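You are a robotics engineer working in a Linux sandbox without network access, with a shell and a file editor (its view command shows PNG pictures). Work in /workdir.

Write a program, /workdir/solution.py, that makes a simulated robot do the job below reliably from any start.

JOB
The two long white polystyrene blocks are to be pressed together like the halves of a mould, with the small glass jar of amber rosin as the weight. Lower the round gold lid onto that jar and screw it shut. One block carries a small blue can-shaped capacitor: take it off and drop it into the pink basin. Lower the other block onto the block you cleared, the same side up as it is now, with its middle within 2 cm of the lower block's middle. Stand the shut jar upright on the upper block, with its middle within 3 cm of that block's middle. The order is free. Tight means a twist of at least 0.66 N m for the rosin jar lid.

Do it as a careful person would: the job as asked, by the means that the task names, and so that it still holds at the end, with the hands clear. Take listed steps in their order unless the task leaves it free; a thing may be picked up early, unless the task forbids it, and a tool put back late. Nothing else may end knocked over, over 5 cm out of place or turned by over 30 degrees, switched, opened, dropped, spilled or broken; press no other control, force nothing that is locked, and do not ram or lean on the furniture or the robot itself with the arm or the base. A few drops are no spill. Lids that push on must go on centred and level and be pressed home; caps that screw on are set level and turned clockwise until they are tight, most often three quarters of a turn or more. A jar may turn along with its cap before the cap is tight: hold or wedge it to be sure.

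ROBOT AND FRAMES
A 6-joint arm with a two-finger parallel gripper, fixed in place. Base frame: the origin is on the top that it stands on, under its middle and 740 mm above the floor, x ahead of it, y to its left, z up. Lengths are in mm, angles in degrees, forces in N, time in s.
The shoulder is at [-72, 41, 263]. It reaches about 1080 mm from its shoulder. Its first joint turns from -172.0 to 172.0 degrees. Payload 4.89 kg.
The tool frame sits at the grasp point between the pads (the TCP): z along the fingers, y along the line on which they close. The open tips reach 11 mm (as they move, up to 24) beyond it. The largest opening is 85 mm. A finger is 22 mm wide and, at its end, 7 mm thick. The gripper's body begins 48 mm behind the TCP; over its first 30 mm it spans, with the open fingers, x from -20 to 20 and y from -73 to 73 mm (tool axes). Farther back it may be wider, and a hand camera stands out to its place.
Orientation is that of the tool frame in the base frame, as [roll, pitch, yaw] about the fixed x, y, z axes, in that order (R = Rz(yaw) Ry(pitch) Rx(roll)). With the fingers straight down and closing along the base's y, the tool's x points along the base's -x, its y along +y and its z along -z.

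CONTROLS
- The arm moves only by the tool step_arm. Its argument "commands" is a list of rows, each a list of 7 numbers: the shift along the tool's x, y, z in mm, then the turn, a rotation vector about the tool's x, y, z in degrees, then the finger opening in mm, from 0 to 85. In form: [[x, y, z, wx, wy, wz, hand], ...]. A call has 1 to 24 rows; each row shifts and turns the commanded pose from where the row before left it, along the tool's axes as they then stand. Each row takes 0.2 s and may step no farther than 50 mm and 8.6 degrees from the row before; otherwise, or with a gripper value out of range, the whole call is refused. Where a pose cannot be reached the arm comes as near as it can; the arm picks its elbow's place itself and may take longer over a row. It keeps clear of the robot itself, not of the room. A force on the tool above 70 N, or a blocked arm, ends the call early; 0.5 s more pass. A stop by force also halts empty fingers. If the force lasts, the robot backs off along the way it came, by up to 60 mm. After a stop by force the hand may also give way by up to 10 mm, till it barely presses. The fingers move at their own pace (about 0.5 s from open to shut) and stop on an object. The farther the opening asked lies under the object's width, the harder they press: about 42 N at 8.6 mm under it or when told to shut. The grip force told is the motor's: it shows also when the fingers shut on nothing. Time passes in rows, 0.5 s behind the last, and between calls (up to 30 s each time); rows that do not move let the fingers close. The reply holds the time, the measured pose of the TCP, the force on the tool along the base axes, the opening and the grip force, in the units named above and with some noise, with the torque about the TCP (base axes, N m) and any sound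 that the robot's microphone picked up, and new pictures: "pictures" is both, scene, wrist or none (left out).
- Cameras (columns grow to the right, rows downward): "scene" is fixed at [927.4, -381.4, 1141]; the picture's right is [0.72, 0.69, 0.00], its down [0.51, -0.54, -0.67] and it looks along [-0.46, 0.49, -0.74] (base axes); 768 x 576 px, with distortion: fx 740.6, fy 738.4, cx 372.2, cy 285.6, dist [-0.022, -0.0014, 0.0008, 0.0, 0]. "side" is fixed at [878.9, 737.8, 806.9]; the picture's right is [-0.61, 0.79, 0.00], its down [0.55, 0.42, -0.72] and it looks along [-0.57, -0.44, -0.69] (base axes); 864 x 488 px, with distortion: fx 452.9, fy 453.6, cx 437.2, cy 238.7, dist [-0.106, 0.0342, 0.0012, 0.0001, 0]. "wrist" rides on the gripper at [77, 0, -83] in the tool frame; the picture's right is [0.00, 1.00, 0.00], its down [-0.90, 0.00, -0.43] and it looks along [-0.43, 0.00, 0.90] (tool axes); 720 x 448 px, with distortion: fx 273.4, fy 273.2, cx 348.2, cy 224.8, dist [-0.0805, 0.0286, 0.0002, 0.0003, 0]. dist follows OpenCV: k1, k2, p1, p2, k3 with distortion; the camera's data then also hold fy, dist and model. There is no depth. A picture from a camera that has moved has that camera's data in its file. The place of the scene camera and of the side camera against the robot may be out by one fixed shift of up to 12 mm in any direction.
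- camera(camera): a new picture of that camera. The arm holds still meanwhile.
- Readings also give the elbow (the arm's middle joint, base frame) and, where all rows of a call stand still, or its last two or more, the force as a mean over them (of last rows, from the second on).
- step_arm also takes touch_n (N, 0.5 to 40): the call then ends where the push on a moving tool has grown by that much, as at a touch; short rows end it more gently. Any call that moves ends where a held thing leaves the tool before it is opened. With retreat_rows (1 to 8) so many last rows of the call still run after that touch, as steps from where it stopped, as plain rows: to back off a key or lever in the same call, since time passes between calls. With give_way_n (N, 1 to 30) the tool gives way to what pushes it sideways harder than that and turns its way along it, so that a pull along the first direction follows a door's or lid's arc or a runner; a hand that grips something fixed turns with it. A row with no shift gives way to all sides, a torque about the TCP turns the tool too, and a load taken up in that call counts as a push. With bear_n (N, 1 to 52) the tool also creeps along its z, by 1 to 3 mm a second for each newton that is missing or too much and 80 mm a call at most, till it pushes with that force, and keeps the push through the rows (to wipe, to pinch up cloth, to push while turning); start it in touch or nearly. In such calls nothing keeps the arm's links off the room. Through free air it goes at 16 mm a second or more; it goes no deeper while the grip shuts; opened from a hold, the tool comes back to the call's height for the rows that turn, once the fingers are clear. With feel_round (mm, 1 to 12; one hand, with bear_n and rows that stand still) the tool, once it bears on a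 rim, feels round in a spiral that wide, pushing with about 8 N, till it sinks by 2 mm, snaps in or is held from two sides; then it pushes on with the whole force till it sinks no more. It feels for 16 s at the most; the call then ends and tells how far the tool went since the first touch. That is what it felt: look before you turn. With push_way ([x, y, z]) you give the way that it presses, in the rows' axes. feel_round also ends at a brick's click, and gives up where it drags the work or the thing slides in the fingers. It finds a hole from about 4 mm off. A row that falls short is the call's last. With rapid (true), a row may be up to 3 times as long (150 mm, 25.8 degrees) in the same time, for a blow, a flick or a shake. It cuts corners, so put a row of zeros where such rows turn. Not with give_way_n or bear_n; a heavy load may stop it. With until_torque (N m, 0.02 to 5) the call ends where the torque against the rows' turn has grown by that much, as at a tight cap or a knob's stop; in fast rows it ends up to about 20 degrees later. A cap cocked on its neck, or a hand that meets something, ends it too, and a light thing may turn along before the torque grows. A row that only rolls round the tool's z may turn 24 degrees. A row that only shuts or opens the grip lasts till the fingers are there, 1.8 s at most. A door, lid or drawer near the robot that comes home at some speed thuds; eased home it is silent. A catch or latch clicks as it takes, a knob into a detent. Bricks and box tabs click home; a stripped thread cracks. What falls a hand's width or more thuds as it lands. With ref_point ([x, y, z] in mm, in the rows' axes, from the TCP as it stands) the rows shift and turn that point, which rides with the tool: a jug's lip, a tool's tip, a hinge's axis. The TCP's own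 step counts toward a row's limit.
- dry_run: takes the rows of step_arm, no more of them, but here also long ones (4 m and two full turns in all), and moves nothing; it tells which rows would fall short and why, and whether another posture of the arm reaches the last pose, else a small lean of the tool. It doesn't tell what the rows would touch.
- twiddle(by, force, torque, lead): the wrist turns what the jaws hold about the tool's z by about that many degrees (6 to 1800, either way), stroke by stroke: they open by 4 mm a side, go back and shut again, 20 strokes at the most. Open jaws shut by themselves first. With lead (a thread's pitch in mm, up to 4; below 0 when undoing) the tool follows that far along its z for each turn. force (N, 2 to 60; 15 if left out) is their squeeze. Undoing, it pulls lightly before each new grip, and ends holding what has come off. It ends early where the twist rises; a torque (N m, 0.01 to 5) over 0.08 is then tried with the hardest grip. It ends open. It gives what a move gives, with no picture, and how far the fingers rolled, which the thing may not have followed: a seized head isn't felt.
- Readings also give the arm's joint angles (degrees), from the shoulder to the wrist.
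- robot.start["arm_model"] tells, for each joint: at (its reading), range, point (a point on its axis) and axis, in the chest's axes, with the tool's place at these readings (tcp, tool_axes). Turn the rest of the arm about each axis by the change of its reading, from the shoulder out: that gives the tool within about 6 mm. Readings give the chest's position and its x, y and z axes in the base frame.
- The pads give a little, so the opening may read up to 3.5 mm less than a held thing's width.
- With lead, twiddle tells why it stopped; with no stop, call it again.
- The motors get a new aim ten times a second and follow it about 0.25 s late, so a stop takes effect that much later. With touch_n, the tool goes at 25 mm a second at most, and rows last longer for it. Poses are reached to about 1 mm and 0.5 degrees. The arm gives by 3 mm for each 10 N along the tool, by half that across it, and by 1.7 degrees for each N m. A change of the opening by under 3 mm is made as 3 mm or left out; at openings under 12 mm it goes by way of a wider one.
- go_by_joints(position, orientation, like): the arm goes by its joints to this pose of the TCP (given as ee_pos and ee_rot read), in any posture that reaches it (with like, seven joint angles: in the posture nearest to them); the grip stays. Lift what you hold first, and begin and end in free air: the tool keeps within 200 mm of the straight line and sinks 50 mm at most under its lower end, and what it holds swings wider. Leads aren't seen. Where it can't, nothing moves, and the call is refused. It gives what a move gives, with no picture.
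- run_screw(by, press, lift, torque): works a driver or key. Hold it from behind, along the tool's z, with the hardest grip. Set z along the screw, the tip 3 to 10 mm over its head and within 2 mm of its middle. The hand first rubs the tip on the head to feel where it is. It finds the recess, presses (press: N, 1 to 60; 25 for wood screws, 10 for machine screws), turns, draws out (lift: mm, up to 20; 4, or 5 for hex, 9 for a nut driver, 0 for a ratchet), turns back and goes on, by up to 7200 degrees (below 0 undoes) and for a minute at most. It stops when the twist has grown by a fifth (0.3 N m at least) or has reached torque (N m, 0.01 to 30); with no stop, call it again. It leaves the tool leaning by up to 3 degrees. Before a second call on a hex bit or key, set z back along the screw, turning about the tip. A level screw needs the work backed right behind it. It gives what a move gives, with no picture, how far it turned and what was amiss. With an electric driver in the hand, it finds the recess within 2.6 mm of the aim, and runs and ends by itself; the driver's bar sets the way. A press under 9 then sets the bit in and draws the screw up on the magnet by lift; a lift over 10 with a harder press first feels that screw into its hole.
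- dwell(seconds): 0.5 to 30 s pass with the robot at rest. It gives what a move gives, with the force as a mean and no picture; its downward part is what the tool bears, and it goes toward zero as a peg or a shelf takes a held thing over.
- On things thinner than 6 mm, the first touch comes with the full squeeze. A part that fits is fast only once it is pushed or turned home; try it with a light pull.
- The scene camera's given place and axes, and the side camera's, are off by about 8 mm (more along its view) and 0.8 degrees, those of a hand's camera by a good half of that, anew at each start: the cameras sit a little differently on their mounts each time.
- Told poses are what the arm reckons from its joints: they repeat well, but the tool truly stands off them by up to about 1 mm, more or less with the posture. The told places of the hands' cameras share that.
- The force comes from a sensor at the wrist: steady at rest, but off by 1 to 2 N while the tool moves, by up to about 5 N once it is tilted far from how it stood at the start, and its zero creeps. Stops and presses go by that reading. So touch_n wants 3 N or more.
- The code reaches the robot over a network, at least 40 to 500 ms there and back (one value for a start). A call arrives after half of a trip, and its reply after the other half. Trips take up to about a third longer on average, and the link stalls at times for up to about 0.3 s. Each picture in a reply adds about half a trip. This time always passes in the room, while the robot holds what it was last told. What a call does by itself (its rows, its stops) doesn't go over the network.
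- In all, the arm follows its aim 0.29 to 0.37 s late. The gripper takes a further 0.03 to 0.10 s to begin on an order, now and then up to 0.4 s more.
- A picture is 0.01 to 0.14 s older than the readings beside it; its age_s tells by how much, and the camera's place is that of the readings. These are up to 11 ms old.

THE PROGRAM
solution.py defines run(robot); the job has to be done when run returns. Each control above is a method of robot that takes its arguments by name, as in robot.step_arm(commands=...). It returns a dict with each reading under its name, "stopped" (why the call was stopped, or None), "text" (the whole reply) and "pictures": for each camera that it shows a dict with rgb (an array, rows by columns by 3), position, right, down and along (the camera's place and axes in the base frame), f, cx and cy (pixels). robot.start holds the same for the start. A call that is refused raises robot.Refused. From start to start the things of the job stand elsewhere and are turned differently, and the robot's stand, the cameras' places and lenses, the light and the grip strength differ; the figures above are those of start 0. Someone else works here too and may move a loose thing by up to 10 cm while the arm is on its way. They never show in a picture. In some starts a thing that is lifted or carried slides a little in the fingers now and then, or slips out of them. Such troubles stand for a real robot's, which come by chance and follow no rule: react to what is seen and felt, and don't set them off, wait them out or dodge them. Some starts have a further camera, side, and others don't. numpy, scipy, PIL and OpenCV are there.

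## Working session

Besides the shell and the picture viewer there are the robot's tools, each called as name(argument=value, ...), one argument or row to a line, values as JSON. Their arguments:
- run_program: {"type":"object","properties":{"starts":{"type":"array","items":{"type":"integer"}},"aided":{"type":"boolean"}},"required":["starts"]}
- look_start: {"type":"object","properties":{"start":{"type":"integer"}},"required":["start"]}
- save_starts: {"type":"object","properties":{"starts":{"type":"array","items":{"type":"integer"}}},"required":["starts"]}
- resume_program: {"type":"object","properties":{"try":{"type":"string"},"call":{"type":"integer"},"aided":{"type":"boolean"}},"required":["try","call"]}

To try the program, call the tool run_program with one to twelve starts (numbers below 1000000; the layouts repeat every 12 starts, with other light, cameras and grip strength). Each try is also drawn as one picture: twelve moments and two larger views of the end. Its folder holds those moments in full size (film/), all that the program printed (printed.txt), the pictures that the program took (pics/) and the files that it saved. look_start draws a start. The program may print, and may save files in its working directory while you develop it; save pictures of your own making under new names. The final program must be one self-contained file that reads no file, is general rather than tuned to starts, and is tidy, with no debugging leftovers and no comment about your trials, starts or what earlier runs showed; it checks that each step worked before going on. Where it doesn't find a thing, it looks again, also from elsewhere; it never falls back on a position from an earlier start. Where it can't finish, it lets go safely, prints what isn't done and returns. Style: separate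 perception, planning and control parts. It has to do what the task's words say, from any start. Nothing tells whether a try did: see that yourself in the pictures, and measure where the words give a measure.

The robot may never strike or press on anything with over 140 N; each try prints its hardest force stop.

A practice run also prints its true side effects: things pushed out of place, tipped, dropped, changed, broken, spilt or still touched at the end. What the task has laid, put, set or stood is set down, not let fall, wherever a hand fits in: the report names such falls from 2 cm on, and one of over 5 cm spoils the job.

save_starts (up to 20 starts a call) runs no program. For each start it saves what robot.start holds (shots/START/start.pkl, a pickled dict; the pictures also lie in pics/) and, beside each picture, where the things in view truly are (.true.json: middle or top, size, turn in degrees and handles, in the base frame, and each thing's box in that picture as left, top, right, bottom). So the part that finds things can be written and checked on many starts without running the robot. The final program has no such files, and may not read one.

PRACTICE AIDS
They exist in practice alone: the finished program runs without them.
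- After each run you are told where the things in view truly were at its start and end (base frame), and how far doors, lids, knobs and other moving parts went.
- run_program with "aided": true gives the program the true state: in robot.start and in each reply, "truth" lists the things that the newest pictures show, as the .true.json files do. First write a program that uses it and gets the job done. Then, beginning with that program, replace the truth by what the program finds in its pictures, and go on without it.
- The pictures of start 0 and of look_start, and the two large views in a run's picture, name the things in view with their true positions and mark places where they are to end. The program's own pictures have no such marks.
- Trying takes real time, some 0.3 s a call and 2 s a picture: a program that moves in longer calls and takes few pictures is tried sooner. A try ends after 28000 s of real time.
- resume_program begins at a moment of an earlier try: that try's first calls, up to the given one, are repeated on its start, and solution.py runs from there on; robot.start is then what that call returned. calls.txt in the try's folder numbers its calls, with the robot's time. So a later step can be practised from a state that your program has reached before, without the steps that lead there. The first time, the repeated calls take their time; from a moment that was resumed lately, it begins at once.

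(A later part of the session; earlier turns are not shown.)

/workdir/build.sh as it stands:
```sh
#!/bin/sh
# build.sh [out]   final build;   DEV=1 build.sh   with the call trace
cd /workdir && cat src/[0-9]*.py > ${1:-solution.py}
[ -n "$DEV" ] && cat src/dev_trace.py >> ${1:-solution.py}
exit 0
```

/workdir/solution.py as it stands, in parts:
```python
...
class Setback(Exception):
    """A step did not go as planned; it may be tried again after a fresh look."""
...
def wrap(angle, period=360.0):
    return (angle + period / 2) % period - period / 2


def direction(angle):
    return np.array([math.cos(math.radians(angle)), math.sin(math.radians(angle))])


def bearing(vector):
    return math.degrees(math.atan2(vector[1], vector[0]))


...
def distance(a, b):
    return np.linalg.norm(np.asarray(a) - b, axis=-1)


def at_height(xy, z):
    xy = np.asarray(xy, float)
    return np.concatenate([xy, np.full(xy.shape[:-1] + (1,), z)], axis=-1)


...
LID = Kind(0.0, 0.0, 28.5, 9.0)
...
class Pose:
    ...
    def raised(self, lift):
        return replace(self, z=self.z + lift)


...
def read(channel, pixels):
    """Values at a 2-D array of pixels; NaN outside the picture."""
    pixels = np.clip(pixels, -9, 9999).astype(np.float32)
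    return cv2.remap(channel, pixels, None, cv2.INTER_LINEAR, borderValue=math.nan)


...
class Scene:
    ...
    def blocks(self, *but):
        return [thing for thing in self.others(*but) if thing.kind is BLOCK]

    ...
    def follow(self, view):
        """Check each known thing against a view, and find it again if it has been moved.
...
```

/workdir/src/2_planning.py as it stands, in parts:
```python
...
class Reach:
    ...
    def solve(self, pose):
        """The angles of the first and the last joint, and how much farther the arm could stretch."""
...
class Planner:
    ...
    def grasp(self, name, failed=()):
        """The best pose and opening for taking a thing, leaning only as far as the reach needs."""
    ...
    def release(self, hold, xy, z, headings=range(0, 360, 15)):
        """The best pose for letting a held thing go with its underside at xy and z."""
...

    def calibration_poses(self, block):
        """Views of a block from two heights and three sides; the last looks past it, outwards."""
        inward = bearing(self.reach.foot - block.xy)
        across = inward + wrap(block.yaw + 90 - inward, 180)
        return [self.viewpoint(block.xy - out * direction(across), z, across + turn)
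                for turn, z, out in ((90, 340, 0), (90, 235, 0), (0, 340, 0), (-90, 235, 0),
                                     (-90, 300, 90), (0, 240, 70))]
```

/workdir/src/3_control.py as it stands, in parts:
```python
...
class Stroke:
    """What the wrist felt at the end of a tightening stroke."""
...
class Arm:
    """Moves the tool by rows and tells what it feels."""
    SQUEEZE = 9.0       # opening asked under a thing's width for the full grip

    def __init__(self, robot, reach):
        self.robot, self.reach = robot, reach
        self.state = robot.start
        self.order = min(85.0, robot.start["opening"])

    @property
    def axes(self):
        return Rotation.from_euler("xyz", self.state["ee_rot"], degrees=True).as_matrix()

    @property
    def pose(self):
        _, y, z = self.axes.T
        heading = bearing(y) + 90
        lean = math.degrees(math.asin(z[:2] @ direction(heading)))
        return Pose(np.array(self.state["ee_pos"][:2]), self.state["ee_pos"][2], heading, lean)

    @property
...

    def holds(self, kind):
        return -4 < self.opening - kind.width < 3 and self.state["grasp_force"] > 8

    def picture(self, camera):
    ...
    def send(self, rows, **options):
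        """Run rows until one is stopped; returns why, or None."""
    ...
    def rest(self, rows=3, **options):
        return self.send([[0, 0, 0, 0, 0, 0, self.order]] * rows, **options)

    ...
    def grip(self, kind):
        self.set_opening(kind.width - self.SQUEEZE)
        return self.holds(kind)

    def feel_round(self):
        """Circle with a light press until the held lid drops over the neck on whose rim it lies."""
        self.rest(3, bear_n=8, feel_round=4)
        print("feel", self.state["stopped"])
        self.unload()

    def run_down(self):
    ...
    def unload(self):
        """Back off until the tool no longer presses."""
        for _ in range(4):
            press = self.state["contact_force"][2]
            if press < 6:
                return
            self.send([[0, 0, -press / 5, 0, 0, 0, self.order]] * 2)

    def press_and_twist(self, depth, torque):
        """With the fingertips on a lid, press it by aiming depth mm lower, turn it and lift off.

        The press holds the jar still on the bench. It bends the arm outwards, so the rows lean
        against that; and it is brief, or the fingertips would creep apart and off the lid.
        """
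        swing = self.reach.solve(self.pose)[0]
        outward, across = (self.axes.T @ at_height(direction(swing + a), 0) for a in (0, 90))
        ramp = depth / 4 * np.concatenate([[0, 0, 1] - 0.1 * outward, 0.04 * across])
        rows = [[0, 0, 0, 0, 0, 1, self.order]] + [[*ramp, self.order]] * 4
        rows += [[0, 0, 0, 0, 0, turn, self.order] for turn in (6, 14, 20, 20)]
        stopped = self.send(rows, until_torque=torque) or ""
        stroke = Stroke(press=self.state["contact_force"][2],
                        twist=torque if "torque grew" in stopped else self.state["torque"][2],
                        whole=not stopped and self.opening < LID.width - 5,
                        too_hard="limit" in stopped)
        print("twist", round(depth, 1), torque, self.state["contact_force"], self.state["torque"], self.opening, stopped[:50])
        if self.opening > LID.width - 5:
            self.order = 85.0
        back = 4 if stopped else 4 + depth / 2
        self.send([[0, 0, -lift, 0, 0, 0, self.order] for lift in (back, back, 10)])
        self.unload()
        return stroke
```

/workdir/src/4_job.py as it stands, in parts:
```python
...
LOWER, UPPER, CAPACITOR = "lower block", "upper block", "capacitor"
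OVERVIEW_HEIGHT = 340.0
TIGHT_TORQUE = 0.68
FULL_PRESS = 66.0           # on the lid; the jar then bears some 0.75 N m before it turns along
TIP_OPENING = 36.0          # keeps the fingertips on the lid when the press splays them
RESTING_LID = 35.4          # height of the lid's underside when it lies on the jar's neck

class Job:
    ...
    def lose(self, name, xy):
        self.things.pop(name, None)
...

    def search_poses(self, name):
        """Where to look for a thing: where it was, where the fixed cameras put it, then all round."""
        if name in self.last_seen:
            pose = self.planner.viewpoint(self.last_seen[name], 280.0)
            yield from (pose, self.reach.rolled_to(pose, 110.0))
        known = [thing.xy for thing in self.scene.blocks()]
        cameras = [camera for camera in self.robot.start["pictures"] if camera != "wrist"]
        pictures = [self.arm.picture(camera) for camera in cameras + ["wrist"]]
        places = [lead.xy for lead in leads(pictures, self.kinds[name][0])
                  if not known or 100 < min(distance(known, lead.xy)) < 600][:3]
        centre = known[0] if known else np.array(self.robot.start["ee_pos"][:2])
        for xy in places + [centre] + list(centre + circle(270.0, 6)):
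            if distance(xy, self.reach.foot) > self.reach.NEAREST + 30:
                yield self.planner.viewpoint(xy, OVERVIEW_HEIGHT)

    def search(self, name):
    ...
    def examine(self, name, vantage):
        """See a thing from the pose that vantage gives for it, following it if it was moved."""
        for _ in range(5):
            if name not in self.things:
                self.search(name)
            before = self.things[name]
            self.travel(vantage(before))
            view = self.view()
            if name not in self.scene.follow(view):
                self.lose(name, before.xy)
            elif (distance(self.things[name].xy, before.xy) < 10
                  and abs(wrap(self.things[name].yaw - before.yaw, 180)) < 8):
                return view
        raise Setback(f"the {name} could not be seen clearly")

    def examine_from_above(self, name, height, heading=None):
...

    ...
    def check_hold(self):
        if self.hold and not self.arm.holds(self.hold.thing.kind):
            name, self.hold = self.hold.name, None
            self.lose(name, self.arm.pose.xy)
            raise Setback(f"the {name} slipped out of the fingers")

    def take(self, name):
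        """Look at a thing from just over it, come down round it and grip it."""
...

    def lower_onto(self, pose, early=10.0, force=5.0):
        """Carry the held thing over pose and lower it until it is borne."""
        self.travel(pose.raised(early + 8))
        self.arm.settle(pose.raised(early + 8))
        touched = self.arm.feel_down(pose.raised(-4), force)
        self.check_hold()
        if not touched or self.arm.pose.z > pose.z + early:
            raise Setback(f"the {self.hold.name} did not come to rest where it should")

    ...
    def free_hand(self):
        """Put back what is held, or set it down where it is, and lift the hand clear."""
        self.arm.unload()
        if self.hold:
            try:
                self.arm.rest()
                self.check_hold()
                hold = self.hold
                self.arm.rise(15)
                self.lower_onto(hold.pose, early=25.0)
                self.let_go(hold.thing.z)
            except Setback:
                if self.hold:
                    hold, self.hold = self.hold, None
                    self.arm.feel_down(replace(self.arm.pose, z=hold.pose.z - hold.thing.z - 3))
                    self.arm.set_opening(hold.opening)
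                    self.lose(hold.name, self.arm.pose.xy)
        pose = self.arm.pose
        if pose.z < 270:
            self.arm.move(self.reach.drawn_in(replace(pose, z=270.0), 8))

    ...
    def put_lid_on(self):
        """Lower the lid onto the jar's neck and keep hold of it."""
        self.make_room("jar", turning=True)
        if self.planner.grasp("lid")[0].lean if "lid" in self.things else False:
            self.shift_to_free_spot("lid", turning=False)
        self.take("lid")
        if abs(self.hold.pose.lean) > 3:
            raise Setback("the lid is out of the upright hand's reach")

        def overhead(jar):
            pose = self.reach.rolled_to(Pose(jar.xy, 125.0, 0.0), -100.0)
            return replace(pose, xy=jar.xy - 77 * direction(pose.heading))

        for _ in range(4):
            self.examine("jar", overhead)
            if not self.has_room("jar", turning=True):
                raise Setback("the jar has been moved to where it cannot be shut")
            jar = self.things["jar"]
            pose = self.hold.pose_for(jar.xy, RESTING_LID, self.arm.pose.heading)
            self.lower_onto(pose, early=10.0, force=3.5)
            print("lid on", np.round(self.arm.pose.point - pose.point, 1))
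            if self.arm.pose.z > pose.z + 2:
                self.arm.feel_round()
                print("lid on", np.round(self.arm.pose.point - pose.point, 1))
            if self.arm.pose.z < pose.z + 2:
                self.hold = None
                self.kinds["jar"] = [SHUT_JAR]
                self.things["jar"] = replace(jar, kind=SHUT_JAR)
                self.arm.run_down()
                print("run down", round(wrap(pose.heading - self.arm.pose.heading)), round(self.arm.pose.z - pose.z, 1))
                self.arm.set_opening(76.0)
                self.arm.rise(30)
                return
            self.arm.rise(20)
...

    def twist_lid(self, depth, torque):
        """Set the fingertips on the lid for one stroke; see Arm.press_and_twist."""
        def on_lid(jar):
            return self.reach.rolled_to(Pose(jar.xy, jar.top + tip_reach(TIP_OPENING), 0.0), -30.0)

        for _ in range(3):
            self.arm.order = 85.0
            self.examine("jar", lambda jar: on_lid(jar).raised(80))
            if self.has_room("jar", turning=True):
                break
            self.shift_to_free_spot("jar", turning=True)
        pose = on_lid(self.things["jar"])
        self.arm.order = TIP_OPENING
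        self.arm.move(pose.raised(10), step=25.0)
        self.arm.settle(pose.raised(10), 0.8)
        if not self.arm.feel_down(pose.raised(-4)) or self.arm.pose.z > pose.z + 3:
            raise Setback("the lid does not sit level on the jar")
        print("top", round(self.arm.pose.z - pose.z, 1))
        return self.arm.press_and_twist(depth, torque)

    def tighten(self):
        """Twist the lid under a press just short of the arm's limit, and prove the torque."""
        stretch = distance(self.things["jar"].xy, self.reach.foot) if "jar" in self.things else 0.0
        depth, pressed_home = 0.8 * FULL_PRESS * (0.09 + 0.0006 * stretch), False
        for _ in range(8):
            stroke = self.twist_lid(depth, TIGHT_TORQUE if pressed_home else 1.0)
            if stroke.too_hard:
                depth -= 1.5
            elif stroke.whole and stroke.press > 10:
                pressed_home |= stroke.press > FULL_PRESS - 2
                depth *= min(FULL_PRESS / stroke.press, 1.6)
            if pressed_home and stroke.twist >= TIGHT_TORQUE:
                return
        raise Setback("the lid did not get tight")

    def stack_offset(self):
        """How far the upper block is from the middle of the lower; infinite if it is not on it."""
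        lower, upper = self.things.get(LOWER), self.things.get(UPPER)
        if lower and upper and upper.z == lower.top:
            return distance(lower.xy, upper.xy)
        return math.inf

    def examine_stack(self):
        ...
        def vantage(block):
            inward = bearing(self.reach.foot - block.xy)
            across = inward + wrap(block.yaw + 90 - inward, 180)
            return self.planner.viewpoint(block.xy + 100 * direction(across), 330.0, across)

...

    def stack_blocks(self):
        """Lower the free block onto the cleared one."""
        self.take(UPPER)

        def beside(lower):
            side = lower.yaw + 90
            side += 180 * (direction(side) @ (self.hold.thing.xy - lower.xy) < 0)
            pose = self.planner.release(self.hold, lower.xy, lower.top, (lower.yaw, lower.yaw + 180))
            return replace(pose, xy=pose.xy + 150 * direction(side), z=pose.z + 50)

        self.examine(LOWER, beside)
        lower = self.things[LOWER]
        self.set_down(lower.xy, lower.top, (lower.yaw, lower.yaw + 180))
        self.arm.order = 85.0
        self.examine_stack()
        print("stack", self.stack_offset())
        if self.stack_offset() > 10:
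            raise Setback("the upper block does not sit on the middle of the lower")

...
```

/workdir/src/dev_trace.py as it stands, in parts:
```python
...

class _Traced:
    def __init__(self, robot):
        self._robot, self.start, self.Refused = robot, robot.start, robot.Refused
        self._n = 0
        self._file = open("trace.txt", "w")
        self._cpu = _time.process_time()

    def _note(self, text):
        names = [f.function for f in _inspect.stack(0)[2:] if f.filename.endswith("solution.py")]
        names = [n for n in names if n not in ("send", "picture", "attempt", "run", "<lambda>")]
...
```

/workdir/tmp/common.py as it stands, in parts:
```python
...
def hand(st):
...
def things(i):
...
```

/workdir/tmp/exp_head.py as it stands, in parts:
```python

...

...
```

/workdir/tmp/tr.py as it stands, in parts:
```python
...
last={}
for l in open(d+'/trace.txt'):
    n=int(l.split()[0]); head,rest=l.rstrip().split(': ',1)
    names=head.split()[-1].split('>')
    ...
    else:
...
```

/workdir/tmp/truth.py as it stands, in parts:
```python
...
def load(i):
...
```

resume_program(
  try="027_start7",
  call=98,
  aided=true,
)

```text
start 7: the program ran to its end; ended at 527 s after 183 calls; force stops 0; side effects: none; picture: runs/030_start7/film.png
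truly, at the start (base frame, mm): rosin jar middle [590.0, -715.0, 21.0], turned 136.0 degrees; dead capacitor middle [544.0, -544.0, 108.0], turned 135.0 degrees; scrap basin middle [152.0, -569.0, 52.0], turned 135.0 degrees; polystyrene packing block middle [301.0, -234.0, 45.0], turned 135.0 degrees; polystyrene packing block middle [544.0, -544.0, 45.0], turned 135.0 degrees; memory stick middle [426.0, -660.0, 35.0], turned 135.0 degrees; old heat sink middle [188.0, -554.0, 13.0], turned 120.0 degrees; black wire offcut middle [165.0, -668.0, 63.0]; usb hub middle [407.0, -640.0, 9.0], turned 135.0 degrees; sponge middle [124.0, -357.0, 16.0]; hub cable middle [226.0, -674.0, 7.0]; scrap circuit board middle [152.0, -600.0, 9.0], turned 160.0 degrees
truly, at the end (base frame, mm): rosin jar middle [638.0, -666.0, 21.0], turned -139.0 degrees; dead capacitor middle [133.0, -540.0, 22.0], turned 16.0 degrees; scrap basin middle [152.0, -569.0, 52.0], turned 135.0 degrees; polystyrene packing block middle [301.0, -234.0, 45.0], turned 135.0 degrees; polystyrene packing block middle [544.0, -544.0, 45.0], turned 135.0 degrees; rosin jar lid middle [638.0, -666.0, 39.0], turned 54.0 degrees; memory stick middle [426.0, -660.0, 35.0], turned 135.0 degrees; usb hub middle [407.0, -640.0, 9.0], turned 135.0 degrees; reversing camera lead middle [523.0, -924.0, 4.0]; up arrow key middle [546.0, -964.0, 14.0], slid to -0.0 (shut 0.0, open 1.0); slash key middle [536.0, -966.0, 14.0], slid to -0.0 (shut 0.0, open 1.0); enter key middle [558.0, -975.0, 14.0], slid to -0.0 (shut 0.0, open 1.0); close bracket key middle [527.0, -968.0, 14.0], slid to -0.0 (shut 0.0, open 1.0); forward arrow key middle [548.0, -975.0, 14.0], slid to -0.0 (shut 0.0, open 1.0); quote key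 middle [538.0, -977.0, 14.0], slid to -0.0 (shut 0.0, open 1.0); equals key middle [517.0, -970.0, 14.0], slid to -0.0 (shut 0.0, open 1.0)
truly, parts that move: up arrow key slides from 0 (shut) to 1 (open) mm: -0 at the start, -0 to -0 on the way, -0 at the end; slash key slides from 0 (shut) to 1 (open) mm: -0 at the start, -0 to -0 on the way, -0 at the end; enter key slides from 0 (shut) to 1 (open) mm: -0 at the start, -0 to -0 on the way, -0 at the end; close bracket key slides from 0 (shut) to 1 (open) mm: -0 at the start, -0 to -0 on the way, -0 at the end; forward arrow key slides from 0 (shut) to 1 (open) mm: -0 at the start, -0 to -0 on the way, -0 at the end; equals key slides from 0 (shut) to 1 (open) mm: -0 at the start, -0 to -0 on the way, -0 at the end; quote key slides from 0 (shut) to 1 (open) mm: -0 at the start, -0 to -0 on the way, -0 at the end
```

```bash
cd /workdir && sort -s -k1,1 runs/030_start7/log.txt
```

```text
A F=65.1 T=0.69 o=37.6/16.1  | lid 49 rel -166 [-1. -1.]
A F=65.1 T=0.68 o=36.7/15.1  | lid 49 rel -166 [0. 1.]
A F=65.6 T=0.54 o=38.0/15.5  | lid 49 rel -167 [0. 0.]
A F=64.7 T=0.17 o=34.0/23.5  | lid 49 rel -167 [-2. -2.]
A F=17.1 T=0.04 o=88.0/6.0  | lid 42 rel -167 [-2.  0.]
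A F=65.8 T=0.70 o=38.0/15.9  | lid 48 rel -167 [1. 0.]
A F=64.7 T=0.68 o=38.3/14.5  | lid 49 rel -167 [-1. -1.]
B F=65.6 T=0.39 o=35.6/15.8  | lid 38 rel -166 [1. 0.]
B F=65.2 T=0.64 o=36.0/17.2  | lid 38 rel -166 [0. 0.]
B F=67.0 T=0.41 o=35.6/14.1  | lid 38 rel -167 [-2. -3.]
B F=63.8 T=0.70 o=37.3/17.4  | lid 38 rel -167 [0. 0.]
B F=64.8 T=0.40 o=36.4/14.2  | lid 39 rel -167 [ 0. -1.]
B F=65.7 T=0.41 o=36.4/16.5  | lid 38 rel -167 [2. 0.]
B F=64.3 T=0.44 o=38.0/15.5  | lid 37 rel -167 [2. 1.]
C F=65.1 T=0.64 o=39.6/17.2  | lid 60 rel -167 [0. 0.]
C F=62.9 T=0.32 o=41.6/17.8  | lid 58 rel -166 [ 1. -1.]
C F=65.7 T=0.33 o=42.8/22.2  | lid 60 rel -167 [ 1. -1.]
C F=63.9 T=0.64 o=40.3/16.9  | lid 59 rel -167 [0. 0.]
C F=64.1 T=0.41 o=41.2/16.0  | lid 58 rel -167 [ 2. -1.]
C F=65.1 T=0.39 o=41.2/16.4  | lid 59 rel -167 [ 1. -1.]
C F=63.2 T=0.32 o=42.5/16.3  | lid 60 rel -168 [ 1. -1.]
D F=19.1 T=0.04 o=88.0/8.1  | lid 36 rel -166 [2. 0.]
D F=63.9 T=0.61 o=38.9/15.0  | lid 41 rel -166 [ 0. -1.]
D F=65.2 T=0.64 o=38.9/15.8  | lid 41 rel -167 [3. 0.]
D F=64.0 T=0.65 o=38.9/16.7  | lid 41 rel -167 [ 1. -1.]
D F=64.8 T=0.68 o=40.3/15.6  | lid 42 rel -168 [1. 0.]
D F=65.4 T=0.63 o=40.0/17.8  | lid 41 rel -167 [ 0. -1.]
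D F=63.8 T=0.64 o=39.6/17.7  | lid 41 rel -167 [ 1. -1.]
```

```bash
cd /workdir && python - <<'E'
import re
p='src/3_control.py'; s=open(p).read()
i=s.index('    def press_and_twist')
s=s[:i]+'''    def press_and_twist(self, depth):
        """With the fingertips on a lid, press it by aiming depth mm lower, turn it and lift off.

        The press holds the jar still on the bench. It bends the arm outwards, so the rows lean
        against that; and the fingers close as it grows, or it would fold them up.
        """
        swing, zero = self.reach.solve(self.pose)[0], self.state["torque"][2]

        def ramp(by):
            outward, across = (self.axes.T @ at_height(direction(swing + a), 0) for a in (0, 90))
            return by * np.concatenate([[0, 0, 1] - 0.1 * outward, 0.04 * across])

        rows = [[*ramp(depth / 3), self.order - closed] for closed in (4, 8, 12)]
        self.order -= 12
        stopped = self.send(rows + [[0, 0, 0, 0, 0, turn, self.order] for turn in (10, 20, 20)])
        folded = self.opening > LID.width - 10
        stroke = Stroke(press=self.state["contact_force"][2], twist=self.state["torque"][2] - zero,
                        whole=not stopped and not folded, too_hard="limit" in (stopped or ""))
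        dbg("twist", round(depth, 1), stroke, self.opening, (stopped or "")[:50])  #DBG
        if folded:
            self.order = 85.0
        back = 0 if stopped else depth / 2
        self.send([[*ramp(-back), self.order]] * 2 + [[0, 0, -15, 0, 0, 0, self.order]])
        self.unload()
        return stroke


'''
s=s.replace('''        self.rest(3, bear_n=8, feel_round=4)
        print("feel", self.state["stopped"])
        self.unload()
''','''        outcome = self.rest(3, bear_n=8, feel_round=4) or ""
        dbg("feel", outcome)  #DBG
        self.unload()
        return "sank" in outcome
''').replace('''"""Circle with a light press until the held lid drops over the neck on whose rim it lies."""''',
 '''"""Circle with a light press; returns whether the held lid found its way over a neck."""''')
s=s.replace('''    def holds(self, kind):
        return -4 < self.opening - kind.width < 3 and self.state["grasp_force"] > 8
''','''    @property
    def holding(self):
        return self.state["grasp_force"] > 8 and self.opening > self.order + 1
''').replace('''        return self.holds(kind)
''','''        return self.holding and -4 < self.opening - kind.width < 3
''')
open(p,'w').write(s)

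p='src/4_job.py'; s=open(p).read()
s=s.replace('''TIGHT_TORQUE = 0.68
FULL_PRESS = 66.0           # on the lid; the jar then bears some 0.75 N m before it turns along
TIP_OPENING = 36.0          # keeps the fingertips on the lid when the press splays them
''','''TIGHT_TORQUE = 0.67
FULL_PRESS = 66.5           # on the lid; the jar then bears some 0.75 N m before it turns along
TIP_OPENING = 47.0          # sets the fingertips just inside the lid's rim
''')
s=s.replace("if self.hold and not self.arm.holds(self.hold.thing.kind):","if self.hold and not self.arm.holding:")
s=s.replace('''        known = [thing.xy for thing in self.scene.blocks()]
''','''        known = [thing.xy for thing in self.scene.blocks()]
        near = known + list(self.last_seen.values())
''').replace('''                  if not known or 100 < min(distance(known, lead.xy)) < 600][:3]
        centre = known[0] if known else np.array(self.robot.start["ee_pos"][:2])
''','''                  if all(distance(xy, lead.xy) > 100 for xy in known)
                  and (not near or min(distance(near, lead.xy)) < 600)][:3]
        centre = near[0] if near else np.array(self.robot.start["ee_pos"][:2])
''')
s=s.replace('''        """See a thing from the pose that vantage gives for it, following it if it was moved."""''',
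'''        """See a thing from the pose that vantage gives for it, following it if it was moved.

        A search farther afield is made only with an empty hand.
        """''').replace('''            if name not in self.scene.follow(view):
                self.lose(name, before.xy)
''','''            if name not in self.scene.follow(view):
                if self.hold:
                    raise Setback(f"the {name} is not where it was")
                self.lose(name, before.xy)
''')
s=s.replace('''    def lower_onto(self, pose, early=10.0, force=5.0):
        """Carry the held thing over pose and lower it until it is borne."""
''','''    def lower_onto(self, pose, early=22.0, force=5.0):
        """Carry the held thing over pose and lower it until it is borne.

        That may be early by so many mm, since it may have slid down in the fingers.
        """
''').replace("self.lower_onto(hold.pose, early=25.0)","self.lower_onto(hold.pose)")
s=s.replace('''        if self.planner.grasp("lid")[0].lean if "lid" in self.things else False:
''','''        if "lid" not in self.things:
            self.search("lid")
        if self.planner.grasp("lid")[0].lean:
''')
s=s.replace('''            self.lower_onto(pose, early=10.0, force=3.5)
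            print("lid on", np.round(self.arm.pose.point - pose.point, 1))
            if self.arm.pose.z > pose.z + 2:
                self.arm.feel_round()
                print("lid on", np.round(self.arm.pose.point - pose.point, 1))
            if self.arm.pose.z < pose.z + 2:
''','''            self.lower_onto(pose, early=14.0, force=3.5)
            dbg("lid on", np.round(self.arm.pose.point - pose.point, 1))  #DBG
            if self.arm.pose.z < pose.z + 2 or self.arm.feel_round():
                dbg("lid on", np.round(self.arm.pose.point - pose.point, 1))  #DBG
''')
s=s.replace("def twist_lid(self, depth, torque):","def twist_lid(self, depth):").replace("self.arm.press_and_twist(depth, torque)","self.arm.press_and_twist(depth)")
i=s.index('        depth, pressed_home = 0.8'); j=s.index('    def stack_offset')
s=s[:i]+'''        depth, press, twist = 0.85 * FULL_PRESS * (0.09 + 0.0006 * stretch), 0.0, 0.0
        for _ in range(8):
            stroke = self.twist_lid(depth)
            if stroke.too_hard:
                depth -= 1.5
            elif stroke.whole and stroke.press > 30:
                press, twist = max(press, stroke.press), max(twist, stroke.twist)
                depth *= min(FULL_PRESS / stroke.press, 1.4)
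            if press > FULL_PRESS - 1.5 and twist >= TIGHT_TORQUE:
                return
        raise Setback(f"the lid has taken a twist of only {twist:.2f} N m")

'''+s[j:]
i=s.index('    def stack_blocks'); j=s.index('        lower = self.things[LOWER]\n        self.set_down')
s=s[:i]+'''    def stack_blocks(self):
        """Lower the free block onto the cleared one."""
        def beside(lower):
            """Far enough to one side for the held block not to hide the lower."""
            pose = self.planner.release(self.hold, lower.xy, lower.top, (lower.yaw, lower.yaw + 180))
            pose = replace(pose, xy=pose.xy + 190 * direction(self.planner.near_side(lower)))
            return pose.raised(34)

        self.examine_from_above(LOWER, 200.0)
        self.take(UPPER)
        self.examine(LOWER, beside)
'''+s[j:]
s=s.replace('''            inward = bearing(self.reach.foot - block.xy)
            across = inward + wrap(block.yaw + 90 - inward, 180)
''','''            across = self.planner.near_side(block)
''')
s=re.sub(r'^(\s*)print\((\"(?:mount|litter|run down|top|stack|end)\".*)\)$', r'\1dbg(\2)  #DBG', s, flags=re.M)
open(p,'w').write(s)

p='src/2_planning.py'; s=open(p).read()
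s=s.replace('''    def calibration_poses(self, block):''','''    def near_side(self, block):
        """The direction across a block towards the arm's side of it."""
        inward = bearing(self.reach.foot - block.xy)
        return inward + wrap(block.yaw + 90 - inward, 180)

    def calibration_poses(self, block):''').replace('''        inward = bearing(self.reach.foot - block.xy)
        across = inward + wrap(block.yaw + 90 - inward, 180)
        return [self.view''','''        across = self.near_side(block)
        return [self.view''')
open(p,'w').write(s)

p='src/dev_trace.py'; s=open(p).read()
s=s.replace('''class _Traced:''','''_FILE = []


def dbg(*items):
    if _FILE:
        _FILE[0].write("#   " + " ".join(map(str, items)) + "\\n")
        _FILE[0].flush()


_print = print


def print(*items):
    dbg("PRINT", *items)
    _print(*items)


class _Traced:''').replace('''        self._cpu = _time.process_time()

    def _note''','''        self._cpu = _time.process_time()
        _FILE[:] = [self._file]

    def _note''')
open(p,'w').write(s)
open('build.sh','w').write('''#!/bin/sh
# build.sh [out]   final build;   DEV=1 build.sh   with the call trace
cd /workdir
if [ -n "$DEV" ]; then cat src/[0-9]*.py src/dev_trace.py > ${1:-solution.py}
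else cat src/[0-9]*.py | grep -v '#DBG$' > ${1:-solution.py}; fi
exit 0
''')
s=open('tmp/tr.py').read()
s=s.replace("    n=int(l.split()[0])","    if l.startswith('#'):\n        if a<=n<=b: print(l.rstrip()[:200])\n        continue\n    n=int(l.split()[0])").replace("last={}","last={}; n=0")
open('tmp/tr.py','w').write(s)
E
cat >> tmp/exp_head.py <<'E'

def dbg(*a): print(*a)
E
grep -n "print\|dbg" src/[0-9]*.py | cut -c1-140; DEV=1 ./build.sh && python -c "import ast;ast.parse(open('/workdir/solution.py').read())"; cat tmp/sum.py; cat tmp/common.py | head -30
```

```text
src/0_head.py:143:        """Level distance of points from the thing's footprint."""
src/3_control.py:111:        dbg("feel", outcome)  #DBG
src/3_control.py:148:        dbg("twist", round(depth, 1), stroke, self.opening, (stopped or "")[:50])  #DBG
src/4_job.py:228:        dbg("mount", np.round(mount, 2), round(agreement, 2), list(self.things))  #DBG
src/4_job.py:271:        dbg("litter", self.litter, litter)  #DBG
src/4_job.py:310:            dbg("lid on", np.round(self.arm.pose.point - pose.point, 1))  #DBG
src/4_job.py:312:                dbg("lid on", np.round(self.arm.pose.point - pose.point, 1))  #DBG
src/4_job.py:317:                dbg("run down", round(wrap(pose.heading - self.arm.pose.heading)), round(self.arm.pose.z - pose.z, 1))  #DB
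src/4_job.py:341:        dbg("top", round(self.arm.pose.z - pose.z, 1))  #DBG
src/4_job.py:390:        dbg("stack", self.stack_offset())  #DBG
src/4_job.py:408:        dbg("end", distance(jar.xy, upper.xy), jar.z, self.stack_offset())  #DBG
src/4_job.py:419:                print(f"{step.__name__}: {setback}")
src/4_job.py:423:                    print(f"freeing the hand: {second}")
src/4_job.py:437:            print("Not done: " + "; ".join(what for _, what in steps[done:]) + ".")
src/4_job.py:439:    print("The job is done.")
"""sum.py RUN : printed output of all starts of a run, compact"""
import sys,glob
for d in sorted(glob.glob(f'/workdir/runs/{sys.argv[1]}_*'),key=lambda d:int(d.split('start')[-1])):
    print('==',d.split('/')[-1]); print(open(d+'/printed.txt').read().rstrip())
import sys,pickle,time,os
os.system('/workdir/build.sh /workdir/tmp/sol.py')
sys.path.insert(0,'/workdir/tmp')
from sol import *
import sol
from truth import load
from ds import log,mont
TR=pickle.load(open('/workdir/tmp/truth.pkl','rb'))
np.set_printoptions(precision=1,sign="+",floatmode="fixed",suppress=True,linewidth=170)
def hand(st):
    R=Rotation.from_euler('xyz',st['ee_rot'],degrees=True).as_matrix(); w=st['opening']/2; t=11
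    B=[((0,0,-63),(20,73,15))]+[b for s in(-1,1) for b in (((0,s*(w+4),t-19),(11,4,19)),((0,s*(w+12),t-50),(14,14,12)))]
    return [Solid(R@np.array(c)+st['ee_pos'],R,np.array(h,float)) for c,h in B]
def wview(entry,mount=np.zeros(6)):
    st,p,T=entry; return View(p,mount,hand(st))
def things(i):
    T=TR[i%12]; y=T['yaw']+90
    return dict(lower=Thing(BLOCK,T['lower'],0,y),upper=Thing(BLOCK,T['upper'],0,y),jar=Thing(JAR,T['jar']),lid=Thing(LID,T['lid']),can=Thing(CAN,T['cap'],90),basin=Thing(BASIN,T['basin']))
def draw(v,ths=(),z=1,edges=True):
    im=cv2.resize(np.ascontiguousarray(v.picture['rgb'][:,:,::-1]),None,fx=z,fy=z,interpolation=cv2.INTER_CUBIC)
    for t in ths:
        for q in v.project(expected_edges(v,t)[0][:,:3]): cv2.circle(im,tuple(int(round(c)) for c in np.clip((q+.5)*z-.5,-99,9999)),1,(0,0,255),-1)
        if edges:
            for q in Edges(v,t,2.5,()).pixels: cv2.circle(im,tuple(int(round(c)) for c in (q+.5)*z-.5),1,(0,255,0),-1)
    return im
```

run_program(
  starts=[4,10],
  aided=true,
)

```text
start 4: the program ran to its end; ended at 481 s after 268 calls; force stops 5, the hardest at 72 N; side effects: none; picture: runs/031_start4/film.png
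truly, at the start (base frame, mm): rosin jar middle [469.0, 533.0, 21.0], turned -53.0 degrees; dead capacitor middle [368.0, 368.0, 108.0], turned -135.0 degrees; scrap basin middle [392.0, -24.0, 52.0], turned -135.0 degrees; polystyrene packing block middle [276.0, 286.0, 45.0], turned -135.0 degrees; polystyrene packing block middle [368.0, 368.0, 45.0], turned -135.0 degrees
truly, at the end (base frame, mm): rosin jar middle [472.0, 570.0, 21.0], turned -158.0 degrees; dead capacitor middle [364.0, -39.0, 22.0], turned 107.0 degrees; scrap basin middle [392.0, -24.0, 52.0], turned -135.0 degrees; polystyrene packing block middle [369.0, 369.0, 135.0], turned -135.0 degrees; polystyrene packing block middle [368.0, 368.0, 45.0], turned -135.0 degrees; gooseneck lamp middle [474.0, -219.0, 99.0], turned -135.0 degrees; lamp switch middle [389.0, -240.0, 33.0], slid to 12.0 (shut 0.0, open 12.0); battery charger middle [438.0, -431.0, 31.0], turned -135.0 degrees; screen power cable middle [630.0, -187.0, 18.0]; memory module middle [673.0, -180.0, 37.0], turned -147.0 degrees; lamp plug middle [383.0, -555.0, 135.0], turned -135.0 degrees; sound jack plug middle [605.0, -95.0, 40.0], turned -147.0 degrees; battery charger switch middle [392.0, -410.0, 17.0], slid to 0.0 (shut 0.0, open 12.0); screen power plug middle [597.0, -104.0, 28.0], turned -147.0 degrees; hard drive cable middle [718.0, -172.0, 49.0]; computer power button middle [689.0, -160.0, 34.0], slid to -0.0 (shut 0.0, open 2.0)
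truly, parts that move: up arrow key slides from 0 (shut) to 1 (open) mm: -0 at the start, -0 to -0 on the way, -0 at the end; slash key slides from 0 (shut) to 1 (open) mm: -0 at the start, -0 to -0 on the way, -0 at the end; close bracket key slides from 0 (shut) to 1 (open) mm: -0 at the start, -0 to -0 on the way, -0 at the end; enter key slides from 0 (shut) to 1 (open) mm: -0 at the start, -0 to -0 on the way, -0 at the end; equals key slides from 0 (shut) to 1 (open) mm: -0 at the start, -0 to -0 on the way, -0 at the end; lamp switch slides from 0 (shut) to 12 (open) mm: 12 at the start, 12 to 12 on the way, 12 at the end; forward arrow key slides from 0 (shut) to 1 (open) mm: -0 at the start, -0 to -0 on the way, -0 at the end; quote key slides from 0 (shut) to 1 (open) mm: -0 at the start, -0 to -0 on the way, -0 at the end
tighten: the lid has taken a twist of only 0.63 N m
stack_blocks: the upper block could not be seen clearly
stack_blocks: the lower block is nowhere to be seen
stack_blocks: the lower block is nowhere to be seen
stack_blocks: the lower block is nowhere to be seen
Not done: stacking the blocks; standing the jar on the blocks.

start 10: the program ran to its end; ended at 517 s after 297 calls; force stops 0; side effects: none; picture: runs/031_start10/film.png
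truly, at the start (base frame, mm): rosin jar middle [113.0, 644.0, 21.0], turned 175.0 degrees; dead capacitor middle [0.0, 520.0, 108.0], turned -90.0 degrees; scrap basin middle [295.0, 260.0, 52.0], turned -90.0 degrees; polystyrene packing block middle [2.0, 435.0, 45.0], turned -90.0 degrees; polystyrene packing block middle [0.0, 520.0, 45.0], turned -90.0 degrees; memory stick middle [165.0, 518.0, 35.0], turned -90.0 degrees; usb hub middle [165.0, 490.0, 9.0], turned -90.0 degrees
truly, at the end (base frame, mm): rosin jar middle [51.0, 771.0, 21.0], turned 74.0 degrees; dead capacitor middle [285.0, 227.0, 22.0], turned 148.0 degrees; scrap basin middle [295.0, 260.0, 52.0], turned -90.0 degrees; polystyrene packing block middle [2.0, 435.0, 45.0], turned -90.0 degrees; polystyrene packing block middle [0.0, 520.0, 45.0], turned -90.0 degrees; memory stick middle [165.0, 518.0, 35.0], turned -90.0 degrees; usb hub middle [165.0, 490.0, 9.0], turned -90.0 degrees; touch screen middle [341.0, 567.0, 25.0], turned -94.0 degrees; hub cable middle [316.0, 386.0, 7.0]; black wire offcut middle [355.0, 339.0, 63.0]; rosin jar lid middle [51.0, 771.0, 40.0], turned -90.0 degrees; screen cable middle [362.0, 416.0, 7.0]; touch screen cable middle [379.0, 412.0, 11.0]; old heat sink middle [259.0, 275.0, 13.0], turned -105.0 degrees; reversing camera lead middle [284.0, 773.0, 4.0]; key strip wire middle [451.0, 581.0, 3.0]
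truly, parts that move: up arrow key slides from 0 (shut) to 1 (open) mm: -0 at the start, -0 to -0 on the way, -0 at the end; slash key slides from 0 (shut) to 1 (open) mm: -0 at the start, -0 to -0 on the way, -0 at the end; close bracket key slides from 0 (shut) to 1 (open) mm: -0 at the start, -0 to -0 on the way, -0 at the end; enter key slides from 0 (shut) to 1 (open) mm: -0 at the start, -0 to -0 on the way, -0 at the end; equals key slides from 0 (shut) to 1 (open) mm: -0 at the start, -0 to -0 on the way, -0 at the end; lamp switch slides from 0 (shut) to 12 (open) mm: 12 at the start, 12 to 12 on the way, 12 at the end; forward arrow key slides from 0 (shut) to 1 (open) mm: -0 at the start, -0 to -0 on the way, -0 at the end; quote key slides from 0 (shut) to 1 (open) mm: -0 at the start, -0 to -0 on the way, -0 at the end
put_lid_on: the jar is not where it was
put_lid_on: the jar could not be seen clearly
put_lid_on: the jar could not be seen clearly
put_lid_on: the jar could not be seen clearly
Not done: putting the lid on the jar; screwing the lid tight; stacking the blocks; standing the jar on the blocks.
```

```bash
cd /workdir && cat > tmp/sum.py <<'E'
"""sum.py RUN [all] : debug notes of all starts of a run, compact"""
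import sys,glob,re
for d in sorted(glob.glob(f'/workdir/runs/{sys.argv[1]}_*'),key=lambda d:int(d.split('start')[-1])):
    out=[]; n=0; tw=[]
    for l in open(d+'/trace.txt'):
        if not l.startswith('#'):
            n=int(l.split()[0])
            if 'SOUND' in l and 'thud' in l: out.append(f'THUD@{n}')
            if 'passed its' in l and 'press_and' not in l: out.append(f'FORCESTOP@{n}')
            continue
        l=l[1:].strip()
        if l.startswith('twist'):
            m=re.search(r'press=([-\d.]+), twist=([-\d.e]+), whole=(\w+), too_hard=(\w+)',l)
            t='X' if m[4]=='True' else 'fold' if m[3]=='False' else f'{float(m[1]):.0f}/{float(m[2]):.2f}'
            if out and out[-1].startswith('tw '): out[-1]+=' '+t
            else: out.append('tw '+t)
        elif l.startswith('top'):
            if abs(float(l.split()[1]))>1.2: out.append(l)
        elif l.startswith('mount'): out.append('cal'+l.split(']')[1].split('[')[0].rstrip())
        elif l.startswith('feel'): out.append('feel:'+('ok' if 'sank' in l else l[20:70]))
        elif l.startswith('PRINT'): out.append(f'@{n} '+l[6:110].upper()[:1]+l[7:110])
        else: out.append(re.sub(r'(\.\d)\d+',r'\1',re.sub(r'\s+',' ',l)))
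    print(d.split('/')[-1].split('_')[1][5:]+':',' | '.join(out))
E
python tmp/sum.py 031
```

```text
4: cal 0.96 | litter 3784.0 4108.0 | lid on [-0.5 0.6 5.6] | feel:ok | lid on [-1.5 1. -0.1] | run down 86 -1.0 | tw 57/0.55 X 62/0.60 X 66/0.63 X 62/0.63 X | @112 Tighten: the lid has taken a twist of only 0.63 N m | tw 60/0.57 64/0.60 66/0.62 X 64/0.65 65/0.69 | @194 Stack_blocks: the upper block could not be seen clearly | @220 Stack_blocks: the lower block is nowhere to be seen | @244 Stack_blocks: the lower block is nowhere to be seen | @268 Stack_blocks: the lower block is nowhere to be seen | @268 Not done: stacking the blocks; standing the jar on the blocks.
10: cal 0.94 | litter 3812.0 4148.0 | lid on [-0.4 0.6 5.1] | feel: | @70 Put_lid_on: the jar is not where it was | @144 Put_lid_on: the jar could not be seen clearly | @220 Put_lid_on: the jar could not be seen clearly | @296 Put_lid_on: the jar could not be seen clearly | @297 Not done: putting the lid on the jar; screwing the lid tight; stacking the blocks; standing the jar on t
```

```bash
cd /workdir && python tmp/tr.py 031_start10 52 82 | cut -c1-200; echo; python tmp/tr.py 031_start4 156 176 | cut -c1-200
```

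```text
52 examine>travel>move t=105.6 n=8  p=[20.4,652.9,210.5] r=[179.6,-0.1,-98.3] F=[0.2,-0.3,-0.2] Tz=0.01 o=84.0/0.1
53 examine_from_above>examine>view wrist J [21, 653, 21] y178 t0
54 take>set_opening>rest t=108.0 n=3  p=[20.4,653.1,210.4] r=[179.6,-0.1,-98.5] F=[0.2,-0.1,-0.4] Tz=0.01 o=84.0/0.0
55 examine>travel>move t=109.9 n=4  p=[51.1,769.9,114.9] r=[-179.7,-0.1,-105.0] F=[0.1,-0.5,0.0] Tz=0.01 o=84.0/0.1
56 take>examine>view wrist 
57 take>travel>move t=112.1 n=2  p=[50.8,769.8,53.7] r=[179.9,-0.1,-105.0] F=[0.3,-0.4,0.3] Tz=0.02 o=68.0/0.0
58 take>reach_round_lid>feel_down t=115.9 n=13 {touch_n: 4.0} p=[50.7,769.7,16.7] r=[179.9,-0.1,-105.0] F=[-0.1,-0.3,0.7] Tz=0.0 o=68.0/0.0 STOP13 force on the tool changed b
59 reach_round_lid>rise>move t=117.1 n=1  p=[50.6,769.4,19.7] r=[179.9,-0.1,-105.0] F=[0.3,-0.1,-0.3] Tz=0.01 o=68.0/0.0
60 grip>set_opening>rest t=119.0 n=3  p=[50.5,769.4,19.7] r=[-179.7,0.2,-105.0] F=[0.7,-0.7,0.0] Tz=0.01 o=56.8/23.4
61 examine>travel>move t=123.5 n=17  p=[-55.1,649.5,124.7] r=[-179.8,0.3,1.3] F=[0.5,-0.2,0.1] Tz=0.01 o=56.8/23.5
62 examine>view wrist J [-55, 650, 110] y17 t1
63 lower_onto>travel>move t=126.0 n=4  p=[21.0,653.1,77.1] r=[-179.8,0.3,1.8] F=[-0.3,-0.3,-0.2] Tz=0.02 o=56.8/23.5
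64 lower_onto>settle>move t=127.2 n=1  p=[21.0,652.2,77.3] r=[179.7,0.1,1.3] F=[0.2,-0.3,-0.2] Tz=0.03 o=56.8/23.5
65 lower_onto>feel_down t=129.4 n=10 {touch_n: 3.5} p=[20.3,653.0,60.2] r=[-179.8,0.3,1.3] F=[0.1,-0.3,0.9] Tz=0.03 o=56.8/23.6 STOP6 force on the tool changed by
#   lid on [-0.4  0.6  5.1]
66 feel_round>rest t=147.5 n=3 {bear_n: 8,feel_round: 4} p=[20.1,652.9,54.9] r=[-179.7,0.2,0.9] F=[2.2,-3.1,8.6] Tz=-0.05 o=56.8/23.9
#   feel
67 feel_round>unload t=149.0 n=2  p=[18.9,652.7,54.9] r=[-179.8,0.1,0.9] F=[0.5,-0.5,0.6] Tz=0.01 o=56.8/23.5
68 rise>move t=150.4 n=2  p=[19.0,651.7,74.8] r=[180.0,0.0,0.9] F=[0.2,-0.3,-1.4] Tz=0.01 o=56.8/23.5
69 examine>travel>move t=152.2 n=4  p=[-56.5,650.3,125.1] r=[179.9,0.3,1.8] F=[0.1,0.0,-1.7] Tz=0.01 o=56.8/24.0
70 examine>view wrist J [-57, 650, 91] y-179 t1; J [-57, 651, 110] y17 t1
#   PRINT put_lid_on: the jar is not where it was
71 rest t=154.6 n=3  p=[-56.1,650.3,124.9] r=[179.9,0.4,1.8] F=[0.1,-0.1,-1.3] Tz=0.0 o=56.8/23.3
72 rise>move t=155.8 n=1  p=[-56.2,650.2,140.3] r=[179.9,0.4,1.8] F=[0.0,-0.2,-1.4] Tz=0.01 o=56.8/24.0
73 lower_onto>travel>move t=159.8 n=15  p=[51.2,770.7,54.4] r=[-179.9,0.4,-105.0] F=[-0.9,-3.8,9.8] Tz=0.05 o=56.8/23.5
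74 lower_onto>settle>move t=161.1 n=1  p=[51.2,770.9,54.3] r=[-179.9,0.5,-105.0] F=[-0.2,-3.6,18.8] Tz=0.04 o=56.8/24.0
75 lower_onto>settle>move t=162.4 n=1  p=[51.1,770.8,54.2] r=[-179.9,0.7,-105.1] F=[1.8,0.9,25.0] Tz=0.06 o=56.8/24.2
76 lower_onto>settle>move t=163.6 n=1  p=[50.7,770.0,49.8] r=[179.9,0.2,-105.0] F=[2.9,2.3,24.4] Tz=-0.05 o=56.8/23.4
77 lower_onto>feel_down t=165.1 n=12 {touch_n: 5.0} p=[50.4,769.7,47.6] r=[179.9,0.1,-105.0] F=[-0.2,-1.0,1.5] Tz=0.01 o=56.8/23.5 STOP3 force on the tool changed by
78 feel_down t=166.5 n=11 {touch_n: 4.0} p=[50.4,769.8,47.6] r=[180.0,0.1,-104.9] F=[0.2,0.0,0.7] Tz=0.02 o=56.8/23.7 STOP2 force on the tool changed by
79 set_opening>rest t=168.3 n=3  p=[50.4,769.8,47.6] r=[179.9,0.1,-104.9] F=[0.1,-0.3,0.1] Tz=0.03 o=68.0/0.0
80 move t=170.6 n=6  p=[50.1,770.0,270.7] r=[179.9,0.1,-104.9] F=[-0.3,-0.2,0.1] Tz=0.02 o=68.0/0.1
81 examine>travel>move t=172.4 n=4  p=[20.8,652.4,210.0] r=[180.0,0.0,-98.5] F=[-0.1,-0.1,-0.4] Tz=0.02 o=68.0/0.1
82 examine_from_above>examine>view wrist J [51, 771, 21] y74 t0; J [51, 771, 40] y-90 t0

156 take>set_opening>rest t=260.5 n=3  p=[368.5,369.2,289.5] r=[179.8,0.0,-145.9] F=[-0.2,0.3,-0.5] Tz=0.0 o=85.2/0.0
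157 examine>travel>move t=263.4 n=10  p=[278.0,287.7,250.2] r=[-180.0,0.3,135.1] F=[-0.6,0.7,-0.2] Tz=0.0 o=85.2/0.0
158 take>examine>view wrist 
159 take>travel>move t=265.4 n=3  p=[276.9,286.4,133.9] r=[-179.7,0.3,135.3] F=[-0.3,0.8,0.5] Tz=0.0 o=82.0/0.1
160 take>feel_down t=269.6 n=17 {touch_n: 4.0} p=[277.4,288.0,75.2] r=[179.7,-0.2,134.8] F=[-0.7,0.5,0.3] Tz=0.0 o=82.0/0.1
161 grip>set_opening>rest t=271.9 n=3  p=[277.4,288.1,75.6] r=[179.6,-0.2,134.8] F=[-0.6,0.8,0.2] Tz=0.02 o=60.0/39.5
162 examine>travel>move t=274.1 n=6  p=[233.1,235.6,199.4] r=[-179.8,-0.2,134.8] F=[-0.1,0.9,-0.7] Tz=0.0 o=60.0/40.4
163 examine>view wrist B [233, 235, 169] y-135 t1
164 lower_onto>travel>move t=276.9 n=7  p=[368.7,369.6,196.1] r=[-179.9,-0.5,134.8] F=[-1.1,0.5,-0.1] Tz=0.0 o=60.0/40.5
165 lower_onto>settle>move t=278.0 n=1  p=[368.3,369.3,195.9] r=[180.0,0.0,134.8] F=[-0.8,0.4,-0.4] Tz=-0.01 o=60.0/40.5
166 set_down>lower_onto>feel_down t=281.3 n=12 {touch_n: 5.0} p=[368.5,369.6,165.7] r=[179.8,-0.2,134.8] F=[-0.4,-0.1,1.2] Tz=0.0 o=60.0/40.4 STOP12 force on the tool changed b
167 let_go>set_opening>rest t=283.1 n=3  p=[368.5,369.6,165.7] r=[179.8,-0.2,134.8] F=[-0.5,0.1,0.0] Tz=0.0 o=82.8/0.1
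168 let_go>rise>move t=284.7 n=4  p=[367.9,369.4,229.9] r=[179.7,-0.2,134.8] F=[-0.2,0.6,-0.9] Tz=-0.01 o=82.8/0.0
169 examine>travel>move t=288.2 n=13  p=[298.4,299.6,330.1] r=[179.8,-0.1,-135.3] F=[-0.1,0.2,-0.5] Tz=-0.01 o=85.2/0.1
170 examine_stack>examine>view wrist B [369, 369, 135] y-135 t0
171 search>travel>move t=290.2 n=3  p=[369.1,369.3,278.7] r=[-179.6,-0.5,-146.1] F=[-0.6,0.5,0.3] Tz=0.0 o=85.2/0.0
172 examine>search>view wrist 
173 search>travel>move t=295.1 n=14  p=[368.8,368.7,280.5] r=[179.9,-0.3,103.9] F=[-0.4,0.8,-0.4] Tz=-0.01 o=85.2/0.0
174 examine>search>view wrist 
175 examine>travel>move t=300.3 n=16  p=[298.3,299.3,330.3] r=[-179.9,0.2,-135.2] F=[0.3,0.9,-0.6] Tz=-0.02 o=85.2/0.1
176 examine_stack>examine>view wrist 
```

```bash
cd /workdir && cat > tmp/rel.py <<'E'
"""rel.py RUN: lid-jar yaw after each stroke"""
import sys,glob,re
for d in sorted(glob.glob(f'/workdir/runs/{sys.argv[1]}*'),key=lambda d:int(d.split('start')[-1])):
    out=[]; last=None; pend=''
    for l in open(d+'/trace.txt'):
        if l.startswith('#'):
            m=re.search(r'twist ([\d.]+) .*press=([-\d.]+), twist=([-\d.e]+), whole=(\w+), too_hard=(\w+)\) ([\d.]+) ?(stopped in row (\d+))?',l)
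            if m: pend+=f"d{m[1]}:"+(f'X{m[8]}' if m[5]=='True' else 'fold' if m[4]=='False' else f'{float(m[2]):.0f}/{float(m[3]):.2f}/o{float(m[6]):.0f}')
            if 'run down' in l: pend+='rd'+l.split()[3]
            continue
        js=re.findall(r'rosin jar \[([-\d.]+), ([-\d.]+), ([-\d.]+)\] y([-\d.]+)',l)
        if len(js)==2 and abs(float(js[0][0])-float(js[1][0]))<6 and abs(float(js[0][1])-float(js[1][1]))<6 and pend:
            js.sort(key=lambda j:float(j[2]))
            out.append(f"{pend}>{(float(js[1][3])-float(js[0][3])+180)%360-180:.0f}"); pend=''
    print(d.split('start')[-1]+':',' '.join(out),pend)
E
python tmp/rel.py 031_start4; python - <<'E'
import json,glob
for f in sorted(glob.glob('/workdir/runs/031_start4/pics/*_wrist.json')):
    d=json.load(open(f))
    if d['position'][2]>270 and int(f[-14:-11])>150: print(f[-14:-11],d['position'],end='; ')
E
```

```text
4: rd86>-56 d27.9:57/0.55/o38>-71 d32.8:X5>-71 d31.3:62/0.60/o38>-71 d33.5:X5>-70 d32.0:66/0.63/o38>-71 d32.4:X5>-72 d30.9:62/0.63/o38>-71 d33.0:X5>-71 d28.4:60/0.57/o37>-71 d31.6:64/0.60/o38>-72 d32.6:66/0.62/o39>-72 d33.1:X5>-71 d31.6:64/0.65/o39>-71 d32.8:65/0.69/o39>-71 
186 [305.5, 326.0, 373.3]; 190 [223.8, 342.8, 333.8]; 195 [180.0, 290.8, 283.2]; 203 [244.3, 246.1, 413.8]; 205 [305.7, 327.1, 363.2]; 208 [350.6, 443.3, 364.8]; 210 [244.5, 245.6, 414.1]; 212 [307.3, 327.6, 363.1]; 214 [350.6, 444.0, 363.8]; 217 [246.0, 245.7, 412.8]; 219 [307.0, 327.5, 363.1]; 221 [351.8, 444.7, 363.7]; 223 [245.5, 245.0, 412.5]; 225 [306.8, 327.6, 363.1]; 228 [351.5, 444.8, 363.6]; 230 [246.1, 245.4, 413.1]; 232 [305.3, 327.0, 373.1]; 234 [306.4, 325.5, 364.6]; 236 [350.0, 444.5, 363.5]; 239 [349.9, 444.4, 363.5]; 241 [275.1, 334.0, 423.1]; 244 [113.2, -304.6, 422.7]; 247 [440.1, 52.8, 423.1];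 249 [300.8, 1.4, 424.6]; 251 [561.3, -17.7, 422.2]; 253 [424.7, 183.0, 424.0]; 255 [220.3, -198.1, 422.5]; 257 [446.8, -218.8, 423.7]; 260 [304.0, 327.0, 364.2]; 262 [350.2, 443.4, 364.7]; 265 [350.2, 443.4, 364.7]; 267 [273.9, 334.1, 424.3]; 270 [112.3, -302.9, 425.4]; 272 [422.2, -226.1, 421.6]; 275 [300.1, 0.8, 424.0]; 277 [561.2, -17.4, 423.8]; 279 [423.0, 183.6, 424.0]; 281 [220.2, -198.9, 426.6]; 283 [448.1, -219.0, 422.6]; 285 [306.1, 326.5, 362.4]; 288 [350.5, 444.2, 363.1]; 291 [350.4, 444.1, 363.2]; 293 [274.6, 333.4, 422.7]; 296 [112.4, -303.5, 425.2]; 298 [446.5, 47.2, 423.1]; 300 [301.0, 2.1, 423.3]; 303 [560.1, -18.6, 424.1]; 305 [422.8, 183.3, 422.7]; 307 [220.7, -198.3, 425.5]; 309 [448.2, -217.3, 424.5]; 
```

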